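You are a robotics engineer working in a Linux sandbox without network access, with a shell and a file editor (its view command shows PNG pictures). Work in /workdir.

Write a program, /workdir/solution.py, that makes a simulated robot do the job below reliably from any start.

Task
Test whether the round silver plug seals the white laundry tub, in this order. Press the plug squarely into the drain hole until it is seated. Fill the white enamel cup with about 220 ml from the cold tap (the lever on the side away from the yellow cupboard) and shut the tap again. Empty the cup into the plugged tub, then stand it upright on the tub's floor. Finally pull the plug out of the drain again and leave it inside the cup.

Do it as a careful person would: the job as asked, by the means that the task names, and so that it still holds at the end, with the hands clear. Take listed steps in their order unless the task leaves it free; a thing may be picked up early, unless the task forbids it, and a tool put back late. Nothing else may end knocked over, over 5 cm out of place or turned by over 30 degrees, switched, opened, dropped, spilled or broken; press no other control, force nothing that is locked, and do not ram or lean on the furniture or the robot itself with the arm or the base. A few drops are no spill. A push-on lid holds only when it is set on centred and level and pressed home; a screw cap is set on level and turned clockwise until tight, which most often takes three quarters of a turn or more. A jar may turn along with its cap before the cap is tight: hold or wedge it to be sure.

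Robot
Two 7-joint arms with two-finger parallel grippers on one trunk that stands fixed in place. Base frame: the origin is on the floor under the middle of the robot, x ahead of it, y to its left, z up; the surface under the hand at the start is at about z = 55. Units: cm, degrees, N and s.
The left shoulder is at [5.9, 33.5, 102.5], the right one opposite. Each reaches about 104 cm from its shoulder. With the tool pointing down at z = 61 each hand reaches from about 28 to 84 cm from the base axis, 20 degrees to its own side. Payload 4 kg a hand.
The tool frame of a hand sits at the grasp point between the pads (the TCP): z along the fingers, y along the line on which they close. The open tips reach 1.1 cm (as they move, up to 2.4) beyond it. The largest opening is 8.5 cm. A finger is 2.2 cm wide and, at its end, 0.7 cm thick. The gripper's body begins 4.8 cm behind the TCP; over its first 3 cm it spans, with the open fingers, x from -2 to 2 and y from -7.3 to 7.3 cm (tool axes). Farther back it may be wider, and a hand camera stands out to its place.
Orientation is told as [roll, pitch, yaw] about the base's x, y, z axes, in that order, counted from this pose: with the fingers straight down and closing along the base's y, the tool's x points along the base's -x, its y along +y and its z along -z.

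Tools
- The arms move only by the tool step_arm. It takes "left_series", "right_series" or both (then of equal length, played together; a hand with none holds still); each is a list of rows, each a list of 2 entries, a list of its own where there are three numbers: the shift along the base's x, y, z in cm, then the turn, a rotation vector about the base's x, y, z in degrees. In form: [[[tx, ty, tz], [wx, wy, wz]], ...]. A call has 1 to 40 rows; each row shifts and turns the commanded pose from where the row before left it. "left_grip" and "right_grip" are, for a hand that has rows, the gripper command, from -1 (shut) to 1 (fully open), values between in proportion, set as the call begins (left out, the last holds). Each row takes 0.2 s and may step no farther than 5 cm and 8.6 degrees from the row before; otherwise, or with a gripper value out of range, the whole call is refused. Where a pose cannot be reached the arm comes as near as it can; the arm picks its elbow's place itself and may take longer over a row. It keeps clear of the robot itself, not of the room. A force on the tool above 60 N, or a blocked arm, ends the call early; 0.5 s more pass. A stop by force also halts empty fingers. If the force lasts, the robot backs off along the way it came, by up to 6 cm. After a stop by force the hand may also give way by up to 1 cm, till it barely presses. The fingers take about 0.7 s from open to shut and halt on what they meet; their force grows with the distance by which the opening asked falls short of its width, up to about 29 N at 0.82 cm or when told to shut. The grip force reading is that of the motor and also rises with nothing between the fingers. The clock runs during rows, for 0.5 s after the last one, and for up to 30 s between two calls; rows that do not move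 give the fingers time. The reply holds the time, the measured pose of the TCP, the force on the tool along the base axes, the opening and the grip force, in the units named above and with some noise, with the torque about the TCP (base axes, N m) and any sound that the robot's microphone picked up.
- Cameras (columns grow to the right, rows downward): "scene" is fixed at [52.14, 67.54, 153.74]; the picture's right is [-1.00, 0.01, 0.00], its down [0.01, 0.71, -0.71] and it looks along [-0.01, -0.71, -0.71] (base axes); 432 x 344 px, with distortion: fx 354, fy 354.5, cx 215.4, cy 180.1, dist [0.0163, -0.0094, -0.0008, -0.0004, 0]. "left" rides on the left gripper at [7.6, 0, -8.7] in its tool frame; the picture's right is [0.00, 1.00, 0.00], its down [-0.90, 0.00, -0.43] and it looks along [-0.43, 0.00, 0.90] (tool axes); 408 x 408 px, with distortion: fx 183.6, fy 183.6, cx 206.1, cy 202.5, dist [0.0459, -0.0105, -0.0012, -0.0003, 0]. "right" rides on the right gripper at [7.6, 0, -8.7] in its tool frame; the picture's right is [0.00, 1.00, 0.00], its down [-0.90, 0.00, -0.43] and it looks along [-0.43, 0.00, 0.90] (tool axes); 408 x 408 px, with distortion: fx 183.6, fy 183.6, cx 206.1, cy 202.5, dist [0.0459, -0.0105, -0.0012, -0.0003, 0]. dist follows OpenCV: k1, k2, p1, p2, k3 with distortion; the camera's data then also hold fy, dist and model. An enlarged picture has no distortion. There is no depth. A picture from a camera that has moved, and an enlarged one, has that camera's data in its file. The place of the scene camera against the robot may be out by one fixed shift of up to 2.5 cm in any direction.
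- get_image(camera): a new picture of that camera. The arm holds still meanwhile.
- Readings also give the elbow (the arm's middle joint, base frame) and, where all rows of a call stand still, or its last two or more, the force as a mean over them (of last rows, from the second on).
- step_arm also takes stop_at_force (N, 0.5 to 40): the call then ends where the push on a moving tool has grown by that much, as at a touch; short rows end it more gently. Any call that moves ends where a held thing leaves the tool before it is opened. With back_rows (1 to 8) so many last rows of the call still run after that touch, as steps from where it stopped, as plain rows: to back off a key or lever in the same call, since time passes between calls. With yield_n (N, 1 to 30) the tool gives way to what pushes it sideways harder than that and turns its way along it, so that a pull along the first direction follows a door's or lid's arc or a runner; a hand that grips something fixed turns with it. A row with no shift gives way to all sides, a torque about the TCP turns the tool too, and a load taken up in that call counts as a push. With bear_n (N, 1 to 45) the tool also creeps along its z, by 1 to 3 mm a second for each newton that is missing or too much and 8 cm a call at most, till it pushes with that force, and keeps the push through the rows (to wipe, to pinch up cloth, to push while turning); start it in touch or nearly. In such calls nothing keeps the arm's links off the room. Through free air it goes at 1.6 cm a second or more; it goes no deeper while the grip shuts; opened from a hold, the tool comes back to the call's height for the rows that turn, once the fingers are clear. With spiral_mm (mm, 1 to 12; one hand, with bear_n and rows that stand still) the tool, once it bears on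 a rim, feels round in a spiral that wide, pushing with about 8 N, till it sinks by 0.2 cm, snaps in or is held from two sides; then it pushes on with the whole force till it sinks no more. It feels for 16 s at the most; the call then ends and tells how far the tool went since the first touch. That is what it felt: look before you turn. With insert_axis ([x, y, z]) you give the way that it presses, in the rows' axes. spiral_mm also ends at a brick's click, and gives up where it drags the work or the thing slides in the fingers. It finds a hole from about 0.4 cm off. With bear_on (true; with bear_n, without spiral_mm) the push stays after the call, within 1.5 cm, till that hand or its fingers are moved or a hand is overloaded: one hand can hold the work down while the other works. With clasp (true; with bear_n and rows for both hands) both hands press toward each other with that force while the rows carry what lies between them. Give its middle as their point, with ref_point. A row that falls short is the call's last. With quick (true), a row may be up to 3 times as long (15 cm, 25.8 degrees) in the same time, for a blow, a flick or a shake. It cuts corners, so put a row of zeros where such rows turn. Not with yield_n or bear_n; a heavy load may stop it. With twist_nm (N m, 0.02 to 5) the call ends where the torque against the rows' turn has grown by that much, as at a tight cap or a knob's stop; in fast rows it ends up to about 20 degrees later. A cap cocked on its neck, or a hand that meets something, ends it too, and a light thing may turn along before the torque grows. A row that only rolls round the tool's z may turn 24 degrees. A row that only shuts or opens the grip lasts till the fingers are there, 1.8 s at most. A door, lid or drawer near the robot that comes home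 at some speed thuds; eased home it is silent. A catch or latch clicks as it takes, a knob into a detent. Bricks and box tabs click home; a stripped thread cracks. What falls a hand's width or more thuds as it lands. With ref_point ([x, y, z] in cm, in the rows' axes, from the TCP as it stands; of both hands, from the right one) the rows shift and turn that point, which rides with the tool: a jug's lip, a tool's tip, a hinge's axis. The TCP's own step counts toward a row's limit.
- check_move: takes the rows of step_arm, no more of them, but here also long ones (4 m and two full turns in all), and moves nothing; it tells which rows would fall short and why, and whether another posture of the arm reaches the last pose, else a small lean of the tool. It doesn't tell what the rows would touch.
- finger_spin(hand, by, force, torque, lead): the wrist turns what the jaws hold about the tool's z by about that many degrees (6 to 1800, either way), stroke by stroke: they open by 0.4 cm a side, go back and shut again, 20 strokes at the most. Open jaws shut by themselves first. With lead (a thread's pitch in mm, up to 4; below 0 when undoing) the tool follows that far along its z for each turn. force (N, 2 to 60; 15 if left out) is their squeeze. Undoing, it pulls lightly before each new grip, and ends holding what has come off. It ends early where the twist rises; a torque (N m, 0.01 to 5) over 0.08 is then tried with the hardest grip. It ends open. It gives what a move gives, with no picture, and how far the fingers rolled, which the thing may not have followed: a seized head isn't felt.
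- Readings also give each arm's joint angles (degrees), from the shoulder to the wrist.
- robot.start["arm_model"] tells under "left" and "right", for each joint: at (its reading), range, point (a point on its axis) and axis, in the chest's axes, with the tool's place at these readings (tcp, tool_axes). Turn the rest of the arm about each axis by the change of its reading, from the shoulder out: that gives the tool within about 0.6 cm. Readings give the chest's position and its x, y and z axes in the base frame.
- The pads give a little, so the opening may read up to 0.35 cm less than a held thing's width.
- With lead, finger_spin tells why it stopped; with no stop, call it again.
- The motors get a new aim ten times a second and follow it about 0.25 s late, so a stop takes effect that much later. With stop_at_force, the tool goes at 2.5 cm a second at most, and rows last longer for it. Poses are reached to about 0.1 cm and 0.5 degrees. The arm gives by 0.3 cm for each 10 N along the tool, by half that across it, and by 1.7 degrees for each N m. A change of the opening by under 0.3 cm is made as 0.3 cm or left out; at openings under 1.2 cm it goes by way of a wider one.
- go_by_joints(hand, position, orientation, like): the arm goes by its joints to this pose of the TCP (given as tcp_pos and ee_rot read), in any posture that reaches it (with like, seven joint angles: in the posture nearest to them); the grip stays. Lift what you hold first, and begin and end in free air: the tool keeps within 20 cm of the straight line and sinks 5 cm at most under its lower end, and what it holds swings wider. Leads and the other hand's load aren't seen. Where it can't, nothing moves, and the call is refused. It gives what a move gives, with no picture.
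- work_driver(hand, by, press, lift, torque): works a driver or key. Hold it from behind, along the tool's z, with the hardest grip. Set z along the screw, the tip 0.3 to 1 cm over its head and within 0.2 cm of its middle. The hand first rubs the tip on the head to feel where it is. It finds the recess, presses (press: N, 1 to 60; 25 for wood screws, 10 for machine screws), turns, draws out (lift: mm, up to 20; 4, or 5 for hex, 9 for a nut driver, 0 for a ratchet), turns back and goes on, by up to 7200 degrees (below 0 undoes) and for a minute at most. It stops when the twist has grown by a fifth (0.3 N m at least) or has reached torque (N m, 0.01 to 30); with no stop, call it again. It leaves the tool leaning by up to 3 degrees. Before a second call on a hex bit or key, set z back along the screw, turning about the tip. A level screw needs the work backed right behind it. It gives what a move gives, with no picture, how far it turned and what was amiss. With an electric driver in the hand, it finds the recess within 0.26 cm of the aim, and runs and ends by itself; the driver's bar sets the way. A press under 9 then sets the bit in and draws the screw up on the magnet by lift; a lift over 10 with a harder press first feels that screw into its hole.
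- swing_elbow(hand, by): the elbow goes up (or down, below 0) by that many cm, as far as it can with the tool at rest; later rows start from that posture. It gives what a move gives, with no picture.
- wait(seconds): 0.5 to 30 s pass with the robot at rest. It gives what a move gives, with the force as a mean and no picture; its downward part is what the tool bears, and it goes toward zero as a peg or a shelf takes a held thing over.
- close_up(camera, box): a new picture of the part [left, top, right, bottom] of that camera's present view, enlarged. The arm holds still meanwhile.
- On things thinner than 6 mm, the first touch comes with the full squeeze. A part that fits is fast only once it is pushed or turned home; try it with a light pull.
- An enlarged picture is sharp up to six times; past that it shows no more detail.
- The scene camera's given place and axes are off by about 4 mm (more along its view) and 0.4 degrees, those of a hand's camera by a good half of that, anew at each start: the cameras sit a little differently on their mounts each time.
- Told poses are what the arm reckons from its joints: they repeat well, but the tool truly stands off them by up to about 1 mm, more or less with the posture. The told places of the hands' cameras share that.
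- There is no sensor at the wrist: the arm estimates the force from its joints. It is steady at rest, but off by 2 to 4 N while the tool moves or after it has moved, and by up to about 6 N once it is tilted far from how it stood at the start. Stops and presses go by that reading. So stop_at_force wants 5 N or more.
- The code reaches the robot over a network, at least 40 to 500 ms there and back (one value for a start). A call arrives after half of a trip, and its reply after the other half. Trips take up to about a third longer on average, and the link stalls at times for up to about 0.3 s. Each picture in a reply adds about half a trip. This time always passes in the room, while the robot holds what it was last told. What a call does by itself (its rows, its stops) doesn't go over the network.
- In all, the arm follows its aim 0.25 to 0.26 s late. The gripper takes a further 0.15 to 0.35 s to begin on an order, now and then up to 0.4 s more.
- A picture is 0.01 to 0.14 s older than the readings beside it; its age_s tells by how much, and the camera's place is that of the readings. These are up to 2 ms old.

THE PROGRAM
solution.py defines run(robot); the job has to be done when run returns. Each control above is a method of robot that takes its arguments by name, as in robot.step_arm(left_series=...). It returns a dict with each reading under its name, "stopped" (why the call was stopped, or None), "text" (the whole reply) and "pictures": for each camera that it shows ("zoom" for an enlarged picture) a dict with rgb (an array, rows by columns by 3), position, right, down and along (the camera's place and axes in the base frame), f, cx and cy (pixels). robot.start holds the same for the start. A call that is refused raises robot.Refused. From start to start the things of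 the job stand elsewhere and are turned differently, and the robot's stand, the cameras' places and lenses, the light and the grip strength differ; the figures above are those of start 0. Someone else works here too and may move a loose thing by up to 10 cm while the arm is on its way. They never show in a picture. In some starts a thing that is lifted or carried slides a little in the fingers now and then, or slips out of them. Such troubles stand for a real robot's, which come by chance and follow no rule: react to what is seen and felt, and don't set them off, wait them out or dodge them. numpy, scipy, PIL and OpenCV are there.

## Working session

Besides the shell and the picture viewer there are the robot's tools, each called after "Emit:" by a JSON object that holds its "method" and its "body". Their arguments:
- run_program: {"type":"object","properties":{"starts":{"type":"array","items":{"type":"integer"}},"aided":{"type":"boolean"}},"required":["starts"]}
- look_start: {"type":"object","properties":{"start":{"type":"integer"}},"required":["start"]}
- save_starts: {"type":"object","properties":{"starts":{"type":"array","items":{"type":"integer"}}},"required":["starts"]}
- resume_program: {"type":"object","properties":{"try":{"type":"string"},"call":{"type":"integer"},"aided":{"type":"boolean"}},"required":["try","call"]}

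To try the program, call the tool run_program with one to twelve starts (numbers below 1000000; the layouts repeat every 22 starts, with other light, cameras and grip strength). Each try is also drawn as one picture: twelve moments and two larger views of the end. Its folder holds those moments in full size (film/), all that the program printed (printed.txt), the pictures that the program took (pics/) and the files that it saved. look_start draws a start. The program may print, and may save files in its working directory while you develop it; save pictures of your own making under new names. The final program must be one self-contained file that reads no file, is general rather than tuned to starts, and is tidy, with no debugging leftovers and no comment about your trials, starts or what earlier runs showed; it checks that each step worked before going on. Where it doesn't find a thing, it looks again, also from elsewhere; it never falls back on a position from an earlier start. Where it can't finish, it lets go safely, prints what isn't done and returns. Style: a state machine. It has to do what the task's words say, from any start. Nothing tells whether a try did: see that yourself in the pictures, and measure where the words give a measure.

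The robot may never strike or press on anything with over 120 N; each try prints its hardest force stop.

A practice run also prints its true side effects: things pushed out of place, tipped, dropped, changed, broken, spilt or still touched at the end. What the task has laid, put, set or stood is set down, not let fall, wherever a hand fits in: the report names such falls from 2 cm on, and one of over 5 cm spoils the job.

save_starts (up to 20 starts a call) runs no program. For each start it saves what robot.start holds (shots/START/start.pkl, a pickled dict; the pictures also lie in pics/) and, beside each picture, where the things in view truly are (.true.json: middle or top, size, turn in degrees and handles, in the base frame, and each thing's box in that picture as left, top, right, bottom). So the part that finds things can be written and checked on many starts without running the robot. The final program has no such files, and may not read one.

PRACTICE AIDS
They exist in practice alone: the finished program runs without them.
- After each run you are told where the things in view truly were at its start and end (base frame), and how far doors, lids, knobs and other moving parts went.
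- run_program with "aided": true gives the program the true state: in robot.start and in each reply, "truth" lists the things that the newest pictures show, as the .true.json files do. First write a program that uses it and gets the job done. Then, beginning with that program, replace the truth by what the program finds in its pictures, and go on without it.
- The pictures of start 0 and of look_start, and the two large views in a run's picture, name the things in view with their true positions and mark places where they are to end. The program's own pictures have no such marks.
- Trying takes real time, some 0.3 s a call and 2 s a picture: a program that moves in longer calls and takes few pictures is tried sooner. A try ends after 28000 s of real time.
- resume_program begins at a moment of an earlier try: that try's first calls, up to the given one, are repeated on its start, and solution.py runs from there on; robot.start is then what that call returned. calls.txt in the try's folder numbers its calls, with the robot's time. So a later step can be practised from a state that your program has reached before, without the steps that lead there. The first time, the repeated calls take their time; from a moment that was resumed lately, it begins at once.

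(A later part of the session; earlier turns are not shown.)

```bash
cd /workdir && cat src/a_head.py src/b_plan.py
```

```text
"""Leak test of a laundry tub: plug the drain, pour in a measured cup of cold water, unplug.

Lengths are in cm and angles in degrees. Once the tub has been found, everything is reckoned in
its frame: the origin on the ground under the drain, x toward the tap, y toward the hot side, z up.
A pose of a hand is (x, y, z, heading, lean, roll); see `attitude`.
"""
from collections import Counter, deque
from contextlib import suppress

import cv2
import numpy as np
from scipy import ndimage
from scipy.sparse.csgraph import dijkstra
from scipy.spatial.transform import Rotation

HANDS = ("left", "right")
CLEARANCE = 0.25                           # the least free space that a planned hand keeps
UP = np.array([0.0, 0.0, 1.0])
CAMERA = np.array([7.6, 0.0, -8.7])        # a hand camera's place in its tool frame
CAMERA_AXES = np.array([[0.0, 1.0, 0.0], [-0.903, 0.0, -0.43], [-0.43, 0.0, 0.903]])    # right, down, along

# The tub and its tap.
FLOOR, DECK = 55.0, 86.0
BASIN = (-24.7, 18.7, 25.2)                # front, back and half width of the floor
SHELL = (-27.55, 33.75, 28.0)              # the same outside, with the deck
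TAP_X, OUTLET_X, OUTLET_Z = 27.2, 8.2, 107.5
LEVER_PIVOT = np.array([TAP_X, 0.0, 91.0])
COLD_LEVER = np.array([TAP_X, -7.2, 97.5])
FLANGE_R = 4.5

# The plug and the cup.
PLUG_R, PLUG_HEIGHT, KNOB_R, KNOB_Z = 3.4, 2.7, 1.0, 2.2
BEAD_R, WALL_R, BORE_R = 4.33, 4.12, 3.9
CUP_HEIGHT, CUP_BOTTOM = 8.0, 0.7
RIM = FLOOR + CUP_HEIGHT
FILL_SPOT = np.array([OUTLET_X + 1.0, 0.0, FLOOR])
DRAIN = np.array([0.0, 0.0, FLOOR])
WANTED_ML = 220.0


class Setback(Exception):
    """A step did not work; `state` names the state to go on from, if not the same one."""

    def __init__(self, what, state=None):
        super().__init__(what)
        self.state = state


class NoWay(Setback):
    """The arms cannot do a movement as things stand."""


# ---------------------------------------------------------------- geometry

def turn(rotvec):
    return Rotation.from_rotvec(np.radians(rotvec)).as_matrix()


def bearing(angle):
    """Level unit vectors at these angles from x."""
    a = np.radians(angle)
    return np.stack([np.cos(a), np.sin(a), np.zeros_like(a)], -1)


def level(vectors):
    return vectors * [1, 1, 0]


def apart(a, b):
    return float(np.linalg.norm(level(a - b)))


def wrapped(angle):
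    return (angle + 180.0) % 360.0 - 180.0


def attitude(poses):
    """Tool axes: the fingers lean from straight down toward the heading, then roll about
    themselves. At roll 0 the camera is on the low side of the hand, at 180 on top."""
    a = np.asarray(poses, float)[..., 3:].reshape(-1, 3) * [1, -1, 1] + [0, 180, 0]
    return Rotation.from_euler("ZYZ", a, degrees=True).as_matrix().reshape(np.shape(poses)[:-1] + (3, 3))


def pose(position, heading, lean, roll):
    angles = np.stack(np.broadcast_arrays(heading, lean, roll), -1).astype(float)
    return np.concatenate(np.broadcast_arrays(np.asarray(position, float), angles), -1)


def shifted(poses, by):
    out = np.array(poses, float)
    out[..., :3] += by
    return out


def backed(poses, distance):
    """The poses drawn back along their fingers."""
    return shifted(poses, -attitude(poses)[..., 2] * distance)


def between(keys, cm=3.0, degrees=12.0):
    """Poses along the straight lines through key poses (..., keys, 6), and each one's leg."""
    out, legs = [keys[..., 0, :]], [0]
    for leg in range(1, keys.shape[-2]):
        a, b = keys[..., leg - 1, :], keys[..., leg, :]
        span = np.linalg.norm((b - a)[..., :3], axis=-1).max(), np.abs((b - a)[..., 3:]).sum(-1).max()
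        count = int(max(1, np.ceil(span[0] / cm), np.ceil(span[1] / degrees)))
        out += [a + (b - a) * k / count for k in range(1, count + 1)]
        legs += [leg] * count
    return np.stack(out, -2), np.array(legs)


def ring(radius, count):
    return radius * bearing(np.arange(count) * 360.0 / count)


def balls(centres, radius):
    centres = np.asarray(centres, float)
    return np.concatenate([centres, np.broadcast_to(radius, centres.shape[:-1])[..., None]], -1)


def placed(shape, position, axes):
    """Balls given in a moving frame, at each of its places."""
    centres = shape[..., :3] @ np.swapaxes(axes, -1, -2) + position[..., None, :]
    return np.concatenate([centres, np.broadcast_to(shape[..., 3:], centres.shape[:-1] + (1,))], -1)


def pad_reach(width):
    """How far the finger tips stand beyond the TCP at this opening."""
    return np.sqrt(5.715 ** 2 - (width / 2 - 0.49) ** 2) - 3.3


def hand_shape(width):
    """Balls that cover a hand with this opening, in its tool frame."""
    tip, half = pad_reach(width), width / 2
    side = [(x, half + y, tip - z, r) for x in (-0.7, 0.7) for y, z, r in ((0.35, 0.4, 0.45), (0.5, 1.7, 0.6))]
    side += [(0, half + 0.8, tip - 3.1, 1.2), (0, half + 0.9, tip - 4.9, 1.7), (0, half + 2.2, tip - 5.1, 1.3),
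             (0, half / 2 + 4.1, tip / 2 - 6.3, 1.3), (0, 5.7, -7.6, 1.5), (0, 2.5, -7.0, 2.6),
             (7.7, 0.8, -9.8, 2.7), (5.3, 2.4, -15.3, 3.0)]
    middle = [(0, 0, -4.8, 2.4), (0, 0, -9.5, 4.0), (-3.6, 0, -10, 2.6)] + [(0, 0, z, 4.2) for z in (-13, -17, -21, -25)]
    return np.array(side + [(x, -y, z, r) for x, y, z, r in side] + middle, float)


def plug_shape(foot):
    return balls(foot + ring(PLUG_R - 0.5, 10) + UP, 0.5)


def cup_shape(foot, handle):
    body = [balls(foot + ring(BEAD_R - 1.5, 8) + z * UP, 1.7) for z in (2.3, 6.6)]
    return np.vstack(body + [balls([foot + 5.8 * bearing(handle) + 5.0 * UP], 2.0)])


# ---------------------------------------------------------------- the room

def box_distance(points, low, high):
    out = np.maximum(np.subtract(low, points, dtype=points.dtype), np.subtract(points, high, dtype=points.dtype))
    return np.linalg.norm(np.maximum(out, 0), axis=-1) + np.minimum(out.max(-1), 0)


def rod_distance(points, a, b, radius):
    along = np.subtract(b, a)
    part = np.clip((points - a) @ along / (along @ along), 0, 1)
    return np.linalg.norm(points - a - part[..., None] * along, axis=-1) - radius


def tap_rods():
    reach = (TAP_X - OUTLET_X) / 2
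    arch = [(TAP_X, 0, DECK)] + [(TAP_X - reach + reach * np.cos(a), 0, 112 + reach * np.sin(a))
                                 for a in np.linspace(0, np.pi, 6)] + [(OUTLET_X, 0, OUTLET_Z + 1)]
    return [(a, b, 1.5) for a, b in zip(arch, arch[1:])] + [
        ((TAP_X, 0, DECK), (TAP_X, 0, 93.5), 2.4), ((TAP_X, -6.3, 91), (TAP_X, 6.3, 91), 1.25),
        ((TAP_X, 6.4, 91), (TAP_X, 7.3, 98.4), 0.8), ((TAP_X, -6.4, 91), (TAP_X, -7.3, 98.4), 0.8)]


class Room:
    """What an arm has to keep clear of: the furniture, the robot's stand and loose `things` (balls)."""
    FAR = 8.0
    FURNITURE = [((-14, 88, 0), (40, 300, 300)), ((24, -67, 0), (40, -45, 300)), ((-30, -300, 0), (40, -73, 300))]

    def __init__(self, frame, things=(), water=False):
        self.frame = frame
        self.things = np.vstack([np.zeros((0, 4)), *things])
        self.rods = tap_rods() + [((OUTLET_X, 0, RIM), (OUTLET_X, 0, OUTLET_Z), 1.0)] * water

    def gap(self, shape, headroom=1.0):
        """The free space round each of these balls, counted up to FAR. Heights are known better
        than places, so the space over the floor and the deck may count `headroom` times."""
        p, radius = shape[..., :3].reshape(-1, 3), shape[..., 3].ravel()
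        inside = np.minimum(np.minimum(p[:, 0] - BASIN[0], BASIN[1] - p[:, 0]), BASIN[2] - np.abs(p[:, 1]))
        shell = box_distance(p, (SHELL[0], -SHELL[2], 0), (SHELL[1], SHELL[2], DECK))
        gap = np.where(inside > 0, np.hypot(inside, np.maximum(p[:, 2] - DECK, 0)), shell)
        gap = np.where((shell < p[:, 2] - DECK + 1e-6) & (inside <= 0), radius + (shell - radius) * headroom, gap)
        gap = np.minimum(np.minimum(gap, SHELL[1] - p[:, 0]), radius + (p[:, 2] - FLOOR - radius) * headroom)
        reach = radius + self.FAR
        near = np.abs(p[:, 1]) > 45 - reach
        for low, high in self.FURNITURE:
            gap[near] = np.minimum(gap[near], box_distance(p[near], low, high))
        near = (np.abs(p[:, 1]) < 8 + reach) & (p[:, 0] > OUTLET_X - 2 - reach) & (p[:, 2] < 124 + reach)
        gap[near] = np.minimum(gap[near], np.min([rod_distance(p[near], *rod) for rod in self.rods], 0))
        if len(self.things):
            centres, sizes = self.things[:, :3], self.things[:, 3]
            near = box_distance(p, centres.min(0), centres.max(0)) < sizes.max() + reach
            square = (p[near] ** 2).sum(1)[:, None] + (centres ** 2).sum(1) - 2 * p[near] @ centres.T
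            gap[near] = np.minimum(gap[near], (np.sqrt(np.maximum(square, 0)) - sizes).min(1))
        x, y, z = self.frame.to_base(p).T
        stand = np.minimum(np.hypot(np.maximum(x - 18, 0), np.maximum(z - 76, 0)), np.hypot(x, y) - 6)
        gap = np.minimum(gap, np.minimum(stand, x + 28))
        return np.minimum(gap - radius, self.FAR).reshape(shape.shape[:-1])


class Frame:
    """Where the tub stands in the robot's base frame."""

    def __init__(self, x=0.0, y=0.0, angle=0.0):
        self.origin, self.angle, self.axes = np.array([x, y, 0.0]), angle, turn(angle * UP)

    def to_base(self, points):
        return points @ self.axes.T + self.origin

    def from_base(self, points):
        return (points - self.origin) @ self.axes


# ---------------------------------------------------------------- the arms

class Arm:
    """The kinematics of one arm in the tub's frame; postures are rows of seven joint angles."""

    def __init__(self, model, chest, chest_axes, frame):
        axes = np.array(chest_axes, float) @ frame.axes
        self.zero = np.array(model["at"], float)
        self.low, self.high = np.array(model["range"], float).T
        self.points = frame.from_base(np.array(chest, float)) + np.array(model["point"] + [model["tcp"]]) @ axes
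        self.axes = np.array(model["axis"]) @ axes
        self.axes /= np.linalg.norm(self.axes, axis=1, keepdims=True)
        self.tool = Rotation.from_matrix((np.array(model["tool_axes"]) @ axes).T).as_matrix()
        self.cross = np.array([np.cross(np.eye(3), axis) for axis in self.axes])

    def forward(self, postures):
        """The TCP, the tool's axes, and the joints' points and axes."""
        angles = np.radians(np.atleast_2d(postures) - self.zero)[..., None, None]
        turned = np.broadcast_to(np.eye(3), (len(angles), 3, 3))
        points, axes = [np.broadcast_to(self.points[0], (len(angles), 3))], []
        for i, k in enumerate(self.cross):
            axes.append(turned @ self.axes[i])
            turned = turned @ (np.eye(3) + np.sin(angles[:, i]) * k + (1 - np.cos(angles[:, i])) * (k @ k))
            points.append(points[-1] + turned @ (self.points[i + 1] - self.points[i]))
        return points[7], turned @ self.tool, np.stack(points[:7], 1), np.stack(axes, 1)

    def reach(self, postures, position, axes, steps):
        """Moves the joints as little as it can toward tool poses, like the arm's own controller.
        Gives the postures and what is left of the way."""
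        for step in range(steps + 1):
            tcp, tool, points, joint_axes = self.forward(postures)
            rest = np.c_[(position - tcp) / 30, Rotation.from_matrix(axes @ np.swapaxes(tool, 1, 2)).as_rotvec()]
            if step == steps:
                return postures, 30 * np.linalg.norm(rest, axis=1)
            rates = np.concatenate([np.cross(joint_axes, tcp[:, None] - points) / 30, joint_axes], 2)
            move = (rates @ np.linalg.solve(np.swapaxes(rates, 1, 2) @ rates + 1e-3 * np.eye(6), rest[..., None]))[..., 0]
            move *= np.minimum(1, 0.5 / (np.abs(move).max(1, keepdims=True) + 1e-9))
            postures = np.clip(postures + np.degrees(move), self.low, self.high)

    def links(self, postures):
        """Balls that cover the arm from the shoulder to the wrist, with the TCP and the tool's axes."""
        tcp, tool, points, _ = self.forward(postures)
        shoulder, elbow, wrist = points[:, 1:2], points[:, 3:4], points[:, 5:6]
        part = np.linspace(0.2, 1, 5)[:, None]
        centres = np.concatenate([shoulder + (elbow - shoulder) * part[1:], elbow + (wrist - elbow) * part], 1)
        return balls(centres, [6, 6, 6.5, 7.5, 6.5, 5.5, 5, 5, 6]), tcp, tool

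    def base(self):
        return balls(self.points[1] - np.outer([0, 8, 16, 24], UP), 6.5)

    def body(self, posture, width):
        links, tcp, tool = self.links(posture)
        return np.vstack([self.base(), links[0], placed(hand_shape(width), tcp, tool)[0]])

    def slack(self, postures):
        """The least room that any joint has left."""
        return np.minimum(postures - self.low, self.high - postures).min(-1)

    def link_gap(self, links, room, hand):
        """The least free space round the links, also between the upper arm and the hand."""
        upper = np.concatenate([np.broadcast_to(self.base(), (len(links), 4, 4)), links[:, :3]], 1)
        ends = np.concatenate([links[:, -1:], hand[:, ::3]], 1)
        apart = np.linalg.norm(upper[:, None, :, :3] - ends[:, :, None, :3], axis=-1) - upper[:, None, :, 3] - ends[..., 3:]
        return np.minimum(room.gap(links).min(1), apart.min((1, 2)) - 2)

    def natural(self, wrists, rng):
        """Random postures with the elbow up that roughly face these places of the wrist."""
        postures = rng.uniform([-45, -20, -70, 40, -130, -100, -150], [45, 70, 70, 130, 130, 100, 150], (len(wrists), 7))
        toward, ahead = wrists - self.points[1], np.cross(self.axes[1], UP)
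        swing = np.degrees(np.arctan2(toward[:, 1], toward[:, 0]) - np.arctan2(ahead[1], ahead[0]))
        postures[:, 0] += wrapped(self.zero[0] + self.axes[0, 2] * swing)
        return np.clip(postures, self.low, self.high)


# ---------------------------------------------------------------- planning

class Options:
    """Ways to do one movement: key poses (n, keys, 6) with a cost for each way. `load` (balls,
    as they stand at the key `taken`) rides in the hand from there to the key `left`."""

    def __init__(self, keys, cost, width, load=None, taken=0, left=0, clearance=CLEARANCE):
        self.keys, self.cost, self.width = np.stack(keys, 1), np.array(cost, float), width
        self.load, self.taken, self.left, self.clearance = load, taken, left, clearance

    def shape(self, rows, leg):
        hand = np.broadcast_to(hand_shape(self.width), (len(rows),) + hand_shape(self.width).shape)
        if self.load is None or not self.taken < leg <= self.left:
            return hand
        grasp = self.keys[rows, self.taken]
        axes = np.swapaxes(attitude(grasp), 1, 2)
        return np.concatenate([hand, placed(self.load, -(axes @ grasp[:, :3, None])[..., 0], axes)], 1)


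def crowding(gap, wanted):
    return np.maximum(1 - gap / wanted, 0) ** 2


def rehearse(arm, room, options, rows, postures):
    """Plays these options from these first postures; gives a cost for each, infinite where it fails."""
    path, legs = between(options.keys[rows])
    axes, postures = attitude(path), postures.copy()
    worst, alive = np.zeros((4, len(rows))), np.arange(len(rows))
    for step, leg in enumerate(legs):
        q, miss = arm.reach(postures[alive], path[alive, step, :3], axes[alive, step], 3)
        links, tcp, tool = arm.links(q)
        gap, slack = arm.link_gap(links, room, placed(hand_shape(options.width), tcp, tool)), arm.slack(q)
        odd = crowding(np.abs(q[:, 1]), 15) + crowding(np.abs(q[:, 5]), 20) + crowding(q[:, 3], 35)
        jump = np.abs(q - postures[alive]).max(1)
        worst[:, alive] = np.maximum(worst[:, alive], [crowding(gap, 7), crowding(slack, 30), odd, jump / 60])
        postures[alive] = q
        alive = alive[(miss < 0.3) & (gap > 1.0) & (slack > 5) & (jump < 35)]
        if not len(alive):
            break
    cost = np.full(len(rows), np.inf)
    cost[alive] = np.array([6, 3, 1.5, 1]) @ worst[:, alive]
    return cost


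def screen(arm, room, options):
    """The cost of options for the hand alone; infinite where it is out of reach, touches or
    was not tried because there are enough."""
    wrists = options.keys[..., :3] - 31 * attitude(options.keys)[..., 2]
    stretch = np.linalg.norm(wrists - arm.points[1], axis=-1)
    guess = options.cost + 2 * crowding(73 - stretch.max(1), 8)
    waiting = np.flatnonzero((stretch.max(1) < 72.5) & (stretch.min(1) > 26) & np.isfinite(guess))
    waiting = waiting[np.argsort(guess[waiting] + 3 * (waiting * 0.618 % 1))]
    cost = np.full(len(guess), np.inf)
    for first in range(0, len(waiting), 500):
        rows = waiting[first:first + 500]
        path, legs = between(options.keys[rows], 3.0, 15.0)
        alive, total, least = np.arange(len(rows)), np.zeros(len(rows)), np.full(len(rows), Room.FAR)
        for step in np.argsort(np.arange(len(legs)) * 0.618 % 1):
            at = path[alive, step]
            gap = room.gap(placed(options.shape(rows[alive], legs[step]), at[:, :3], attitude(at)), headroom=4).min(1)
            total[alive] += crowding(gap, 5) / len(legs)
            least[alive] = np.minimum(least[alive], gap)
            alive = alive[gap > options.clearance]
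            if not len(alive):
                break
        cost[rows[alive]] = (guess[rows] + 4 * total + 3 * crowding(least, 2.5))[alive]
        if np.isfinite(cost).sum() > 300:
            break
    return cost


def best_ways(arm, room, options, posture, rng, count=8):
    """The cheapest options for this arm that differ well, each as (cost, row, first posture)."""
    cost = screen(arm, room, options)
    rows = np.argsort(cost + rng.uniform(0, 1.5, len(cost)))[:min(160, np.isfinite(cost).sum())]
    if not len(rows):
        return []
    rows = np.resize(rows, min(1600, 60 * len(rows)))
    first, axes = options.keys[rows, 0], attitude(options.keys[rows, 0])
    seeds = arm.natural(first[:, :3] - 31 * axes[..., 2], rng)
    seeds[:len(rows) // 8] = posture
    seeds, miss = arm.reach(seeds, first[:, :3], axes, 24)
    good = (miss < 0.1) & (arm.slack(seeds) > 8)
    rows, seeds = rows[good], seeds[good]
    if not len(rows):
        return []
    cost = cost[rows] + rehearse(arm, room, options, rows, seeds) + joint_distance(seeds, posture) / 150
    ways = []
    while len(ways) < count and np.isfinite(cost).any():
        best = cost.argmin()
        ways.append((cost[best], rows[best], seeds[best]))
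        cost[joint_distance(seeds, seeds[best]) < 20 + 8 * len(ways)] = np.inf
    return ways


def joint_distance(a, b):
    return np.linalg.norm((a - b) * [1, 1, 0.8, 0.8, 0.5, 0.5, 0.3], axis=-1)


def route(arm, room, shape, start, goal, rng):
    """Postures that lead from start to goal in straight, free lines of the joints, or None."""
    def gaps(postures):
        links, tcp, tool = arm.links(postures)
        hand = placed(shape, tcp, tool)
        return np.minimum(arm.link_gap(links, room, hand), room.gap(hand).min(1))

    ends = np.array([start, goal])
    allowed = gaps(ends) - 0.3

    def free(postures):
        eased = allowed + 0.1 * joint_distance(postures[:, None], ends)
        return gaps(postures) > np.minimum(eased.min(1), 3.5)

    mix = rng.choice([0, 1, 0.3, 0.5, 0.7], (700, 1))
    spread = rng.uniform(5, 45, (700, 1)) * [1, 1, 1, 1, 1.5, 1.2, 1.5]
    nodes = np.clip(start + mix * (goal - start) + spread * rng.normal(size=(700, 7)), arm.low + 10, arm.high - 10)
    nodes = np.vstack([ends, nodes[gaps(nodes) > np.minimum(4.5, allowed.min() + 2)][:200]])
    length = joint_distance(nodes[:, None], nodes) + 10
    checked = np.zeros(length.shape, bool)
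    for _ in range(900):
        before = dijkstra(length, indices=0, return_predecessors=True)[1]
        if before[1] < 0:
            return None
        chain = [1]
        while chain[-1]:
            chain.append(before[chain[-1]])
        for a, b in zip(chain, chain[1:]):
            if not checked[a, b]:
                checked[a, b] = checked[b, a] = True
                if not free(np.linspace(nodes[a], nodes[b], int(length[a, b] / 2.5))).all():
                    length[a, b] = length[b, a] = 0
                    break
        else:
            return nodes[chain[::-1]]
    return None


# ---------------------------------------------------------------- the robot

def other(hand):
    return HANDS[1 - HANDS.index(hand)]


class Body:
    """The robot's controls and readings in the tub's frame, and its planned movements."""

    def __init__(self, robot):
        self.robot, self.readings = robot, dict(robot.start)
        self.rng = np.random.default_rng(0)
        self.rest = {}
        self.set_frame(Frame())

    def set_frame(self, frame):
        start = self.robot.start
        self.frame = frame
        self.arms = {hand: Arm(start["arm_model"][hand], start["chest position"], start["chest axes"], frame)
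                     for hand in HANDS}

    def call(self, control, **arguments):
        try:
            reply = getattr(self.robot, control)(**arguments)
        except self.robot.Refused as refusal:
            raise Setback(f"{control} was refused: {refusal}") from None
        self.readings.update(reply)
        return reply

    def tcp(self, hand):
        return self.frame.from_base(np.array(self.readings[hand + "_tcp_pos"]))

    def axes(self, hand):
        turned = Rotation.from_euler("xyz", self.readings[hand + "_ee_rot"], degrees=True).as_matrix()
        return self.frame.axes.T @ turned @ np.diag([-1.0, 1.0, -1.0])

    def posture(self, hand):
        return np.array(self.readings[hand + "_joint angles"], float)

    def width(self, hand):
        return self.readings[hand + "_width"]

    def force(self, hand):
        return np.array(self.readings[hand + "_wrist_force"]) @ self.frame.axes

    def clock(self):
        return self.readings["clock"]

    def picture(self, hand, points):
        """A picture from a hand's camera, enlarged so that these points just fit in."""
        lens = self.robot.start["pictures"][hand]
        size = len(lens["rgb"])
        seen = (points - self.tcp(hand) - self.axes(hand) @ CAMERA) @ self.axes(hand) @ CAMERA_AXES.T
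        pixels = np.clip(lens["f"] * seen[:, :2] / np.maximum(seen[:, 2:], 1) + [lens["cx"], lens["cy"]], 0, size)
        half = np.clip(np.ptp(pixels, axis=0).max() / 2 + 3, size / 12, size / 2)
        middle = np.clip((pixels.min(0) + pixels.max(0)) / 2, half, size - half)
        box = [int(edge) for edge in (*(middle - half), *(middle + half))]
        return Picture(self.call("close_up", camera=hand, box=box)["pictures"]["zoom"], self.frame)

    def wait(self, seconds):
        self.call("wait", seconds=float(np.clip(seconds, 0.5, 30)))

    def grip(self, hand, width):
        """Drives the fingers to this opening; 0 squeezes with all force."""
        self.call("step_arm", **{hand + "_series": [[[0, 0, 0], [0, 0, 0]]] * 3, hand + "_grip": width / 4.25 - 1})

    def step(self, hand, shifts, turns, **options):
        """Runs rows given in the tub's frame; tells why they were stopped, if they were."""
        rows = np.stack([shifts, turns], 1) @ self.frame.axes.T
        for first in range(0, len(rows), 40):
            stopped = self.call("step_arm", **{hand + "_series": rows[first:first + 40].tolist()}, **options)["stopped"]
            if stopped:
                return stopped
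        return None

    def nudge(self, hand, shift, cm=1.0, **options):
        count = int(np.linalg.norm(shift) / cm) + 1
        return self.step(hand, np.tile(np.divide(shift, count), (count, 1)), np.zeros((count, 3)), **options)

    def bear(self, hand, way, newtons):
        """Pushes that way with this force for a moment."""
        still = np.zeros((12, 3))
        self.step(hand, still, still, bear_n=newtons, insert_axis=(self.frame.axes @ way).tolist())

    def press(self, hand, newtons):
        """Presses straight down, giving way sideways as the arm bends, and comes back along the
        same steps so as not to drag anything. Tells whether the force was reached."""
        rest, push, steps = self.force(hand), np.zeros(3), []
        while push[2] < newtons and len(steps) < 9:
            steps.append(0.08 * level(push) - np.clip((newtons - push[2]) / 15, 0.2, 0.6) * UP)
            self.nudge(hand, steps[-1], cm=0.3)
            push = self.force(hand) - rest
        self.step(hand, np.repeat(steps[::-1], 2, 0) / -2, np.zeros((2 * len(steps), 3)))
        return push[2] >= newtons

    def follow(self, hand, keys, cm=2.0, degrees=5.0, **options):
        """Goes from where the hand is through these key poses, and checks that it has arrived."""
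        path = between(np.atleast_2d(keys), cm, degrees)[0]
        points = np.vstack([self.tcp(hand), path[:, :3]])
        axes = np.concatenate([[self.axes(hand)], attitude(path)])
        shifts = np.diff(points, axis=0)
        turns = np.degrees(Rotation.from_matrix(axes[1:] @ np.swapaxes(axes[:-1], 1, 2)).as_rotvec())
        parts = np.ceil(np.maximum(np.linalg.norm(shifts, axis=1) / cm, np.linalg.norm(turns, axis=1) / degrees) - 0.01)
        parts = np.maximum(parts, 1).astype(int)
        stopped = self.step(hand, *(np.repeat(rows / parts[:, None], parts, 0) for rows in (shifts, turns)), **options)
        if stopped or np.linalg.norm(self.tcp(hand) - points[-1]) > 1.5:
            raise Setback(f"the {hand} hand did not get through: {stopped or 'it fell short'}")

    def withdraw(self, hand):
        """Draws a hand back and up, away from whatever lies at its fingers, as far as there is room."""
        tcp, tool = self.tcp(hand), self.axes(hand)
        ways = np.array([9 * UP, 6 * UP - 4 * tool[:, 2], 2 * UP - 8 * tool[:, 2], -8 * tool[:, 2]])
        path = tcp + ways[:, None] * np.linspace(0.1, 1, 10)[:, None]
        gaps = Room(self.frame).gap(placed(hand_shape(self.width(hand)), path, tool)).min(2)
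        best = (np.minimum(gaps, 2).sum(1) + 5 * np.minimum(gaps.min(1), 0.5)).argmax()
        self.nudge(hand, ways[best] * np.cumprod(gaps[best] > min(gaps[best, 0], 0.5) - 0.2).mean(), stop_at_force=15)

    def travel(self, hand, goal, things):
        """Takes an arm to a posture by its joints, round everything; tells whether there is a way."""
        arm, beside = self.arms[hand], other(hand)
        room = Room(self.frame, [*things, self.arms[beside].body(self.posture(beside), self.width(beside))])
        stops = route(arm, room, hand_shape(self.width(hand)), self.posture(hand), goal, self.rng)
        if stops is None:
            return False
        for a, b in zip(stops, stops[1:]):
            count = int(np.ceil(joint_distance(a, b) / 35))
            for posture in np.linspace(a, b, count + 1)[1:]:
                tcp, tool = (value[0] for value in arm.forward(posture)[:2])
                angles = Rotation.from_matrix(self.frame.axes @ tool @ np.diag([-1.0, 1.0, -1.0])).as_euler("xyz", degrees=True)
                reply = self.call("go_by_joints", hand=hand, position=self.frame.to_base(tcp).tolist(),
                                  orientation=angles.tolist(), like=posture.tolist())
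                if reply["stopped"] or joint_distance(self.posture(hand), posture) > 20:
                    raise Setback(f"the {hand} arm did not get through: {reply['stopped'] or 'it took another posture'}")
        return True

    def rest_posture(self, hand):
        """A posture drawn back toward the shoulder, out of the other arm's way."""
        if hand not in self.rest:
            wanted = np.array([22.0, 38.0 if hand == "left" else -38.0, 112.0])
            offset = self.rng.normal(0, 5, (300, 3))
            keys = [pose(self.frame.from_base(wanted + offset), self.rng.uniform(-180, 180, 300), 0, 0)]
            options = Options(keys, np.linalg.norm(offset, axis=1) / 5, 3.0)
            ways = best_ways(self.arms[hand], Room(self.frame), options, self.posture(hand), self.rng)
            self.rest[hand] = ways[0][2] if ways else self.posture(hand)
        return self.rest[hand]

    def park(self, hand, things):
        goal = self.rest_posture(hand)
        if joint_distance(self.posture(hand), goal) > 15 and not self.travel(hand, goal, things):
            raise Setback(f"there is no free way to draw the {hand} arm back")

    def engage(self, options, things, aims=(), busy=None, water=False):
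        """Picks the best hand and option, parks the other arm and travels to the first key pose.
        `things` stay in the way throughout, `aims` until then. With `busy`, a hand and the balls
        of the room that its arm needs, that arm stays where it is."""
        ways, rooms = [], {}
        if options.load is not None:
            options.load[:, 3] -= np.maximum(0.5 - Room(self.frame, things).gap(options.load, headroom=4), 0)
        for hand in [other(busy[0])] if busy else HANDS:
            beside = busy[1] if busy else self.arms[other(hand)].body(self.rest_posture(other(hand)), 4.0)
            rooms[hand] = Room(self.frame, [*things, beside], water)
            ways += [(*way, hand) for way in best_ways(self.arms[hand], rooms[hand], options, self.posture(hand), self.rng)]
        for _, row, posture, hand in sorted(ways, key=lambda way: way[0]):
            if not busy:
                self.park(other(hand), [*things, *aims])
            if abs(self.width(hand) - options.width) > 0.3:
                self.grip(hand, options.width)
            if self.travel(hand, posture, [*things, *aims]) and np.isfinite(
                    rehearse(self.arms[hand], rooms[hand], options, [row], self.posture(hand)[None])[0]):
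                return hand, options.keys[row].copy()
        raise NoWay("no free way was found")
```

```bash
cd /workdir && cat src/c_moves.py src/d_see.py
```

```text
# ---------------------------------------------------------------- the movements of the job

WAYS = 12000            # options drawn for each movement
PLUG_OPENING, CUP_OPENING, LEVER_OPENING = 3.8, 3.0, 4.0
LEVER_ANGLE = 7.2       # opens the tap to a thin, straight stream


def scatter(rng, low, high):
    return rng.uniform(low, high, (WAYS,) + np.shape(low))


def at_height(poses, z):
    out = np.array(poses, float)
    out[..., 2] = z
    return out


def path_length(keys):
    return sum(np.linalg.norm((b - a)[:, :3], axis=1) for a, b in zip(keys, keys[1:]))


def view_options(rng, room, target, distances, slants, spread, earlier=()):
    """Poses from which a hand's camera sees `spread` cm round the target, clear of its own fingers
    and, if it can be done, well away from the `earlier` places of a camera."""
    distance, slant = scatter(rng, *distances), scatter(rng, *slants)
    line = attitude(pose(target, scatter(rng, -180, 180), slant, scatter(rng, -180, 180)))
    axes, camera = line @ turn([0, 7, 0]), target - line[..., 2] * distance[:, None]
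    heading, lean, roll = Rotation.from_matrix(axes).as_euler("ZYZ", degrees=True).T
    part = np.linspace(0.12, 1, 12)[:, None] * (distance / (distance + 1.25 * spread))[:, None, None]
    sight = balls(camera[:, None] + (target - camera)[:, None] * part, spread * part[..., 0])
    cost = 2 * crowding(distances[1] - distance, 15)
    cost += sum(8 * crowding(np.linalg.norm(camera - place, axis=1), 20) for place in earlier)
    cost[room.gap(sight, headroom=100).min(1) < 0.5] = np.inf
    return Options([pose(camera - axes @ CAMERA, heading, 180 - lean, roll)], cost, 1.5)


def knob_grasps(rng, room, foot, leans, depth, clearance=CLEARANCE):
    """Grasps on the plug's knob at which the open hand is clear of the room."""
    heading, lean, roll = scatter(rng, -180, 180), scatter(rng, *leans), rng.choice([0, 180], WAYS)
    height = KNOB_Z - scatter(rng, 0, 0.3) * (lean > 55)
    grasp = backed(pose(foot + height[:, None] * UP, heading, lean, roll), depth)
    free = room.gap(placed(hand_shape(PLUG_OPENING), grasp[:, :3], attitude(grasp)), headroom=4).min(1) > clearance
    if not free.any():
        raise NoWay("there is no room for the fingers at the plug")
    return rng.choice(grasp[free], WAYS)


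def view_slant(poses):
    """How far from straight down a hand's camera looks at what lies ahead of the fingers."""
    return np.abs(poses[:, 4] + 22 * np.cos(np.radians(poses[:, 5])))


def plug_options(rng, room, foot, goal, leans, clearance):
    """Keys: look, grasp, lifted, drawn out, two on the way, over the goal, set down, look."""
    grasp, lift = knob_grasps(rng, room, foot, leans, 1.6, clearance), scatter(rng, 0.1, 1.0)
    lifted = shifted(grasp, lift[:, None] * UP)
    down = shifted(grasp, goal - foot)
    down[:, 3] += rng.normal(0, 50, WAYS).clip(-110, 110)
    over = shifted(down, 5 * UP)
    rise, drawn = rng.choice([0, 0.3, 2, 10], WAYS), scatter(rng, 0, 7) * (foot[2] > RIM)
    out = shifted(lifted, rise[:, None] * UP - bearing(grasp[:, 3]) * drawn[:, None])
    high, low = (0.7 * grasp + 0.3 * down), (0.2 * grasp + 0.8 * down)
    if foot[2] > down[0, 2] + 10:
        high[:, :3] = np.c_[scatter(rng, [0, -17], [12, 17]), out[:, 2]]
        low[:, :3] = high[:, :3] * [0.5, 0.8, 0] + scatter(rng, FLOOR + 12, FLOOR + 20)[:, None] * UP
    else:
        high, low = out, at_height(over, np.maximum(out[:, 2], over[:, 2]))
    keys = [backed(grasp, 11), grasp, lifted, out, high, low, over, down, backed(down, 11)]
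    cost = (grasp[:, 4] / 35) ** 2 + (view_slant(grasp) / 60) ** 2 + path_length(keys) / 40
    cost += np.abs(down[:, 3] - grasp[:, 3]) / 120 + (rise < 1) + 4 * crowding(lift, 0.8)
    return Options(keys, cost, PLUG_OPENING, plug_shape(foot), 1, 7, clearance)


def press_options(rng, foot):
    """Keys: over the knob, and on it with the shut finger tips."""
    lean = scatter(rng, 0, 10) * (scatter(rng, 0, 1) < 0.5)
    on = backed(pose(foot + PLUG_HEIGHT * UP, scatter(rng, -180, 180), lean, rng.choice([0, 180], WAYS)), pad_reach(0))
    return Options([shifted(on, 10 * UP), on], lean / 3, 0.0)


def stow_options(rng, room, foot, cup_foot):
    """Keys: look, grasp, lifted, over the cup."""
    grasp = knob_grasps(rng, room, foot, (0, 4), 1.9)
    lifted = shifted(grasp, (CUP_HEIGHT + 1.5) * UP)
    over = shifted(lifted, level(cup_foot - foot))
    over[:, 3] += rng.normal(0, 20, WAYS)
    cost = grasp[:, 4] / 4 + np.abs(over[:, 3] - grasp[:, 3]) / 120
    return Options([backed(grasp, 11), grasp, lifted, over], cost, PLUG_OPENING, plug_shape(foot), 1, 3)


def wall_grasps(rng, foot, handle, leans):
    """Grasps astride the cup's wall, the side of the cup that each takes, and what each costs.
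    The part of the pads that is under the rim is centred where the wall runs along them."""
    side, lean = scatter(rng, -180, 180), scatter(rng, *leans)
    heading = side + rng.choice([-90, 90], WAYS)
    slope = np.radians(lean)
    depth = 3.55 * np.cos(slope) - 0.95 * np.sin(slope)
    ahead = 0.5 * depth * np.tan(slope)
    tips = foot + (WALL_R - 0.2 - 0.4 * np.sin(slope))[:, None] * bearing(side) + ahead[:, None] * bearing(heading)
    grasp = backed(pose(tips + (CUP_HEIGHT - depth)[:, None] * UP, heading, lean, rng.choice([0, 180], WAYS)), pad_reach(1))
    apart = np.abs(wrapped(side - handle))
    return grasp, side, np.where(apart < 55 + lean / 3, np.inf, crowding(apart, 130) * 4 + (view_slant(grasp) / 60) ** 2)


def moved_round(grasp, foot, goal, angle):
    """The grasp on a thing that has been taken from `foot` to `goal` and turned by `angle`."""
    out = grasp.copy()
    out[:, :3] = goal + Rotation.from_rotvec(np.radians(angle)[:, None] * UP).apply(grasp[:, :3] - foot)
    out[:, 3] += angle
    return out


def above(grasp):
    return shifted(backed(grasp, 4), 6 * UP)


def landing(foot, grasp, down):
    """Where a thing that is grasped at `foot` stands when the hand is at `down`."""
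    return down[:3] + turn((down[3] - grasp[3]) * UP) @ (foot - grasp[:3])


def standing_room(rng, shoulder):
    """Places for the cup beside the drain, and a cost for those that upright fingers hardly reach."""
    places = DRAIN + scatter(rng, 11.5, 16)[:, None] * bearing(scatter(rng, 50, 310))
    return places, 10 * crowding(70 - np.linalg.norm(level(places - shoulder), axis=1), 10)


def carry_options(rng, foot, handle, goal, dislike=0):
    """Keys: look, over the wall, grasp, lifted, on the way, over the goal, set down, clear, look."""
    grasp, side, cost = wall_grasps(rng, foot, handle, (0, 30))
    angle = rng.normal(0, 60, WAYS).clip(-150, 150)
    down = moved_round(grasp, foot, goal, angle)
    lift = scatter(rng, 3.5, 5)[:, None] * UP
    way = shifted((grasp + down) / 2, lift + level(rng.normal(0, 5, (WAYS, 3))))
    keys = [above(grasp), shifted(grasp, 4.5 * UP), grasp, shifted(grasp, lift), way,
            shifted(down, lift), down, shifted(down, 4.5 * UP), above(down)]
    cost += (grasp[:, 4] / 25) ** 2 + path_length(keys) / 30 + np.abs(angle) / 150 + dislike
    return Options(keys, cost + handle_cost(goal, handle + angle), CUP_OPENING, cup_shape(foot, handle), 2, 6)


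def handle_cost(foot, handle):
    """The cost of a handle that points toward the drain."""
    toward_drain = np.degrees(np.arctan2(-foot[..., 1], -foot[..., 0]))
    return 6 * crowding(np.abs(wrapped(handle - toward_drain)), 110)


def pour_options(rng, foot, handle, goal, dislike):
    """Keys: look, over the wall, grasp, lifted, ready, tipped, ready, over the goal, set down, clear, look.
    The cup is taken with leaning fingers, so that half a roll of the hand tips it past level."""
    grasp, side, cost = wall_grasps(rng, foot, handle, (36, 44))
    angle = rng.normal(0, 35, WAYS)
    place = scatter(rng, [-14, -16, FLOOR + 2], [12, 16, FLOOR + 25])
    ready = moved_round(grasp, foot, place, angle)
    tipped = ready.copy()
    tipped[:, 4] = 115 - grasp[:, 4]
    tipped[:, 5] += 180 * np.sign(np.sin(np.radians(side - grasp[:, 3])))
    turned = angle + rng.normal(0, 25, WAYS)
    down = moved_round(grasp, foot, goal, turned)
    lift = 4.5 * UP
    keys = [above(grasp), shifted(grasp, lift), grasp, shifted(grasp, lift), ready, tipped, ready,
            shifted(down, 6.5 * UP), down, shifted(down, lift), above(down)]
    cost += (place[:, 2] - FLOOR) / 8 + path_length(keys) / 60 + handle_cost(goal, handle + turned) / 2 + dislike
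    return Options(keys, cost, CUP_OPENING, cup_shape(foot, handle), 2, 8)


def lever_options(rng):
    """Keys: look, and grasp on the cold lever from the front."""
    heading, lean = scatter(rng, -12, 32), scatter(rng, 55, 92)
    grasp = backed(pose(COLD_LEVER, heading, lean, rng.choice([0, 180], WAYS)), scatter(rng, 0.6, 1.2)[:, None])
    return Options([backed(grasp, 8), grasp], (heading / 25) ** 2 + ((lean - 80) / 30) ** 2, LEVER_OPENING)


# ---------------------------------------------------------------- seeing

def dashes(corners, spacing):
    """An outline: short dashes (n, 2, 3) along the line through these corners."""
    corners = np.asarray(corners, float)
    length = np.r_[0, np.cumsum(np.linalg.norm(np.diff(corners, axis=0), axis=1))]
    at = np.arange(spacing / 2, length[-1], spacing)[:, None] + [0, 0.01]
    return np.stack([np.interp(at, length, corners[:, axis]) for axis in range(3)], -1)


def hoop(radius, height, count=30):
    """The outline of a level circle."""
    return radius * bearing(np.arange(count)[:, None] * 360.0 / count + [0, 0.5]) + height * UP


def oblong(front, back, half, height, spacing):
    corners = (back, -half), (back, half), (front, half), (front, -half), (back, -half)
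    return dashes([(x, y, height) for x, y in corners], spacing)


class Round:
    """A round thing: its circles as (radius, height), and the least score at which it counts as seen."""

    def __init__(self, name, circles, least, navy=False):
        self.name, self.least, self.navy = name, least, navy
        self.outline = np.array([hoop(*circle) for circle in circles])
        self.radius, self.height = np.max(circles, 0)

    def score(self, picture, feet, cm, near):
        """How well it shows, upright, at each of these places. A navy bead lies between its circles."""
        outlines = self.outline + feet[:, None, None, None]
        circles = picture.match(outlines, cm, near).mean(2)
        if self.navy:
            return (circles.mean(1) + picture.navy(outlines[..., 0, :].mean(1), cm, near).mean(1)) / 2
        return (2 * circles.mean(1) + circles.min(1)) / 3


FLANGE = Round("drain", [(FLANGE_R, 0.0)], 0.3)
OPEN_DRAIN = Round("drain", [(2.05, 0.08), (3.05, 0.0), (FLANGE_R, 0.0)], 0.48)
PLUG = Round("plug", [(PLUG_R, 0.3), (2.72, 0.62), (0.95, 2.3)], 0.24)
CUP = Round("cup", [(BEAD_R - 0.18, CUP_HEIGHT - 0.15), (BEAD_R + 0.09, CUP_HEIGHT - 0.05)], 0.35, navy=True)
HANDLE_LINE = dashes([(4.7, 0, 7.2), (5.5, 0, 7.25), (6.4, 0, 6.8), (7.05, 0, 6.0), (7.1, 0, 5.1)], 0.15)
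TUB_OUTLINE = np.vstack([oblong(-27.7, 32.0, 28.0, DECK, 6), oblong(-26.8, 20.2, 27.1, DECK, 6),
                         oblong(-25.2, 18.7, 25.7, FLOOR, 12), hoop(FLANGE_R, FLOOR, 12)])


class Picture:
    """A picture with its camera placed in a frame."""

    def __init__(self, data, frame):
        self.data, self.rgb = data, data["rgb"].astype(np.float32)
        self.position = frame.from_base(np.array(data["position"], float))
        self.axes = np.array([data["right"], data["down"], data["along"]], float) @ frame.axes
        self.light = cv2.GaussianBlur(np.sqrt(self.rgb.mean(2) + 5), (0, 0), 0.9)
        self.edges, self.smeared = self.thin_edges(), {}

    def thin_edges(self):
        """The edges, without those of soft shadows, as complex numbers of twice their angle."""
        gx, gy = (np.int16(100 * cv2.Sobel(self.light, cv2.CV_32F, *order)) for order in ((1, 0), (0, 1)))
        slope = np.hypot(gx, gy)
        grain = np.median(slope) + 8
        thin = cv2.Canny(gx, gy, 2 * grain, 3.5 * grain, L2gradient=True) > 0
        sharp = slope > 1.25 * np.minimum(cv2.GaussianBlur(slope, (0, 0), 2.5), 12 * grain)
        return (thin & sharp) * np.exp(2j * np.arctan2(gy, gx))

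    def pixels(self, points):
        seen = (points - self.position) @ self.axes.T
        depth = np.maximum(seen[..., 2], 1e-3)
        x, y = np.clip(seen[..., 0] / depth, -1.8, 1.8), np.clip(seen[..., 1] / depth, -1.8, 1.8)
        if "dist" in self.data:
            k1, k2, p1, p2, k3 = self.data["dist"]
            square = x * x + y * y
            scale = 1 + square * (k1 + square * (k2 + square * k3))
            x, y = (x * scale + 2 * p1 * x * y + p2 * (square + 2 * x * x),
                    y * scale + p1 * (square + 2 * y * y) + 2 * p2 * x * y)
        return np.stack([self.data["f"] * x + self.data["cx"], self.data.get("fy", self.data["f"]) * y + self.data["cy"]], -1)

    def sample(self, image, points):
        """Values of a one-channel image of this picture where these points show."""
        pixels = self.pixels(points)
        return ndimage.map_coordinates(image, [pixels[..., 1], pixels[..., 0]], order=1)

    def size(self, cm, near):
        """The size in pixels, at least about one, of a length at the point `near`."""
        return max(0.8, round(4 * cm * self.data["f"] / np.linalg.norm(near - self.position)) / 4)

    def match(self, outlines, cm, near):
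        """For each dash of these outlines: up to 1 where an edge runs along it, within about `cm`."""
        blur = self.size(cm, near)
        if ("edges", blur) not in self.smeared:
            field = ndimage.gaussian_filter(self.edges, blur) * blur * 2.5
            self.smeared["edges", blur] = field / np.maximum(np.abs(field), 1)
        pixels = self.pixels(outlines)
        way = (pixels[..., 1, :] - pixels[..., 0, :]) @ [1, 1j]
        found = ndimage.map_coordinates(self.smeared["edges", blur], [pixels[..., 0, 1], pixels[..., 0, 0]], order=1)
        return -(found * way.conj() / (way + 1e-12)).real

    def navy(self, points, cm, near):
        """For each point: about 1 where it lies within `cm` of a thin navy line."""
        blur = self.size(cm, near)
        if ("navy", blur) not in self.smeared:
            green, blue = (cv2.GaussianBlur(self.rgb[..., k], (0, 0), 0.7) + 15 for k in (1, 2))
            tint = np.log(blue / green)
            line = np.clip((tint - np.median(tint) - 0.02) / 0.08, 0, 1)
            self.smeared["navy", blur] = cv2.GaussianBlur(line, (0, 0), blur) * np.hypot(1, 2.5 * blur / self.size(0.3, near))
        return np.minimum(self.sample(self.smeared["navy", blur], points), 1.5)


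def search(score, middle, reach, step, finest, count):
    """The values round `middle` at which `score(values, cm)` peaks, with their scores, the best
    first: a grid with this step for each value, then finer and finer grids round its peaks."""
    def grid(reach, step):
        ticks = [np.arange(-round(r / s), round(r / s) + 1) * s for r, s in zip(reach, step)]
        return np.stack(np.meshgrid(*ticks, indexing="ij"), -1)

    step = np.array(step, float)
    values = middle + grid(reach, step)
    flat = values.reshape(-1, len(step))
    scores = [score(part, max(0.6 * step[0], finest)) for part in np.array_split(flat, len(flat) // 2000 + 1)]
    scores = np.concatenate(scores).reshape(values.shape[:-1])
    peaks = np.flatnonzero(scores >= ndimage.maximum_filter(scores, 3))
    found = []
    for best in flat[peaks[np.argsort(-scores.flat[peaks])[:count]]]:
        for size in 0.6 ** np.arange(1, 3 + np.log(finest / step[0]) / np.log(0.6)):
            tried = best + grid(step * size, step * size).reshape(-1, len(step))
            best = tried[score(tried, max(0.6 * size * step[0], finest)).argmax()]
        found.append((best, score(best[None], finest)[0]))
    return sorted(found, key=lambda pair: -pair[1])


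def spun(points, angles):
    """Points (m, k, 3) turned about z by each of these angles."""
    return np.einsum("nij,mkj->nmki", turn(angles[:, None] * UP), points)


def tub_in(pictures, middle, reach, step):
    """The tub's x, y and angle in the pictures' frame, and its score."""
    def score(values, cm):
        outlines = spun(TUB_OUTLINE, values[:, 2]) + level(values)[:, None, None]
        return sum(picture.match(outlines, cm, level(middle) + DECK * UP).mean(1) for picture in pictures)

    return search(score, middle, reach, (step, step, 2 * step), 0.25, 12)[0]


def standing(picture, thing, guess, reach):
    """Places within `reach` (x, y) of the guess where an upright thing may stand, with their scores."""
    def score(values, cm):
        return thing.score(picture, np.insert(values, 2, guess[2], 1), cm, guess)

    step = 0.2 if max(reach) < 4 else 0.4
    return [(np.append(place, guess[2]), quality) for place, quality in search(score, guess[:2], reach, (step, step), 0.04, 8)]


def spot(picture, thing, guess, reach=2.5):
    """The foot of an upright thing near the guess, or None. An open drain is not taken for the plug."""
    foot, quality = standing(picture, thing, guess, (reach, reach))[0]
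    if quality < thing.least:
        return None
    if thing is PLUG and apart(foot, DRAIN) < 3 and spot(picture, OPEN_DRAIN, DRAIN, 1.0) is not None:
        return None
    return foot


def held_plug_in(picture, foot):
    """The foot of the held plug: it is expected at `foot`, but may have slid in the fingers."""
    def score(slides, cm):
        unlikely = np.linalg.norm(slides / [10, 10, 12], axis=1) + 0.3 * np.maximum(slides[:, 2], 0)
        return PLUG.score(picture, foot + slides, cm, foot) - unlikely

    slide, quality = search(score, -0.6 * UP, (1.2, 1.2, 1.2), (0.2, 0.2, 0.3), 0.05, 6)[0]
    return foot + slide if quality > 0.6 * PLUG.least else foot


def handle_in(picture, foot):
    """Which way the handle of the upright cup points, and by how much that beats any other way.
    The handle is a white strip with an edge along both sides."""
    angles = np.arange(0.0, 360.0, 1.5)
    left, middle, right = (spun(HANDLE_LINE + [0, y, 0], angles) + foot for y in (0.63, 0, -0.63))
    rays = middle[:, :, 0] - picture.position
    at_rim = picture.position + rays * (foot[2] + CUP_HEIGHT - picture.position[2]) / rays[..., 2:]
    shown = np.linalg.norm(level(at_rim - foot), axis=-1) > BEAD_R + 0.3
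    light = picture.sample(picture.light, middle[:, :, 0])
    weight = shown * np.clip((light / np.median(light) - 0.8) / 0.17, 0, 1) / (shown.sum(1, keepdims=True) + 4)
    sides = np.array([(np.maximum(picture.match(side, 0.12, foot), 0) * weight).sum(1) for side in (left, right)])
    scores = sides.min(0) + 0.3 * sides.max(0)
    best = angles[scores.argmax()]
    return best, scores.max() - scores[np.abs(wrapped(angles - best)) > 25].max()


def water_volume(picture, foot):
    """The ml in the upright cup, from the height of the water's blue-green edge on the far inner wall."""
    far = np.degrees(np.arctan2(*(foot - picture.position)[1::-1]))
    heights = np.arange(-0.3, CUP_HEIGHT - CUP_BOTTOM - 0.5, 0.05)
    wall = foot + BORE_R * bearing(far + np.arange(-50, 51, 2.0)) + (CUP_BOTTOM + heights)[:, None, None] * UP
    red, green, blue = np.moveaxis(picture.rgb + 3, -1, 0)
    tint = np.median(picture.sample(np.log((green + blue) / (2 * red)), wall), 1)
    step = np.convolve(tint, np.r_[-np.ones(6), 0, np.ones(6)] / 6, "valid")
    if step.max() < 0.03:
        return 0.0
    return max(0.0, np.pi * BORE_R ** 2 * heights[6 + step.argmax()])
```

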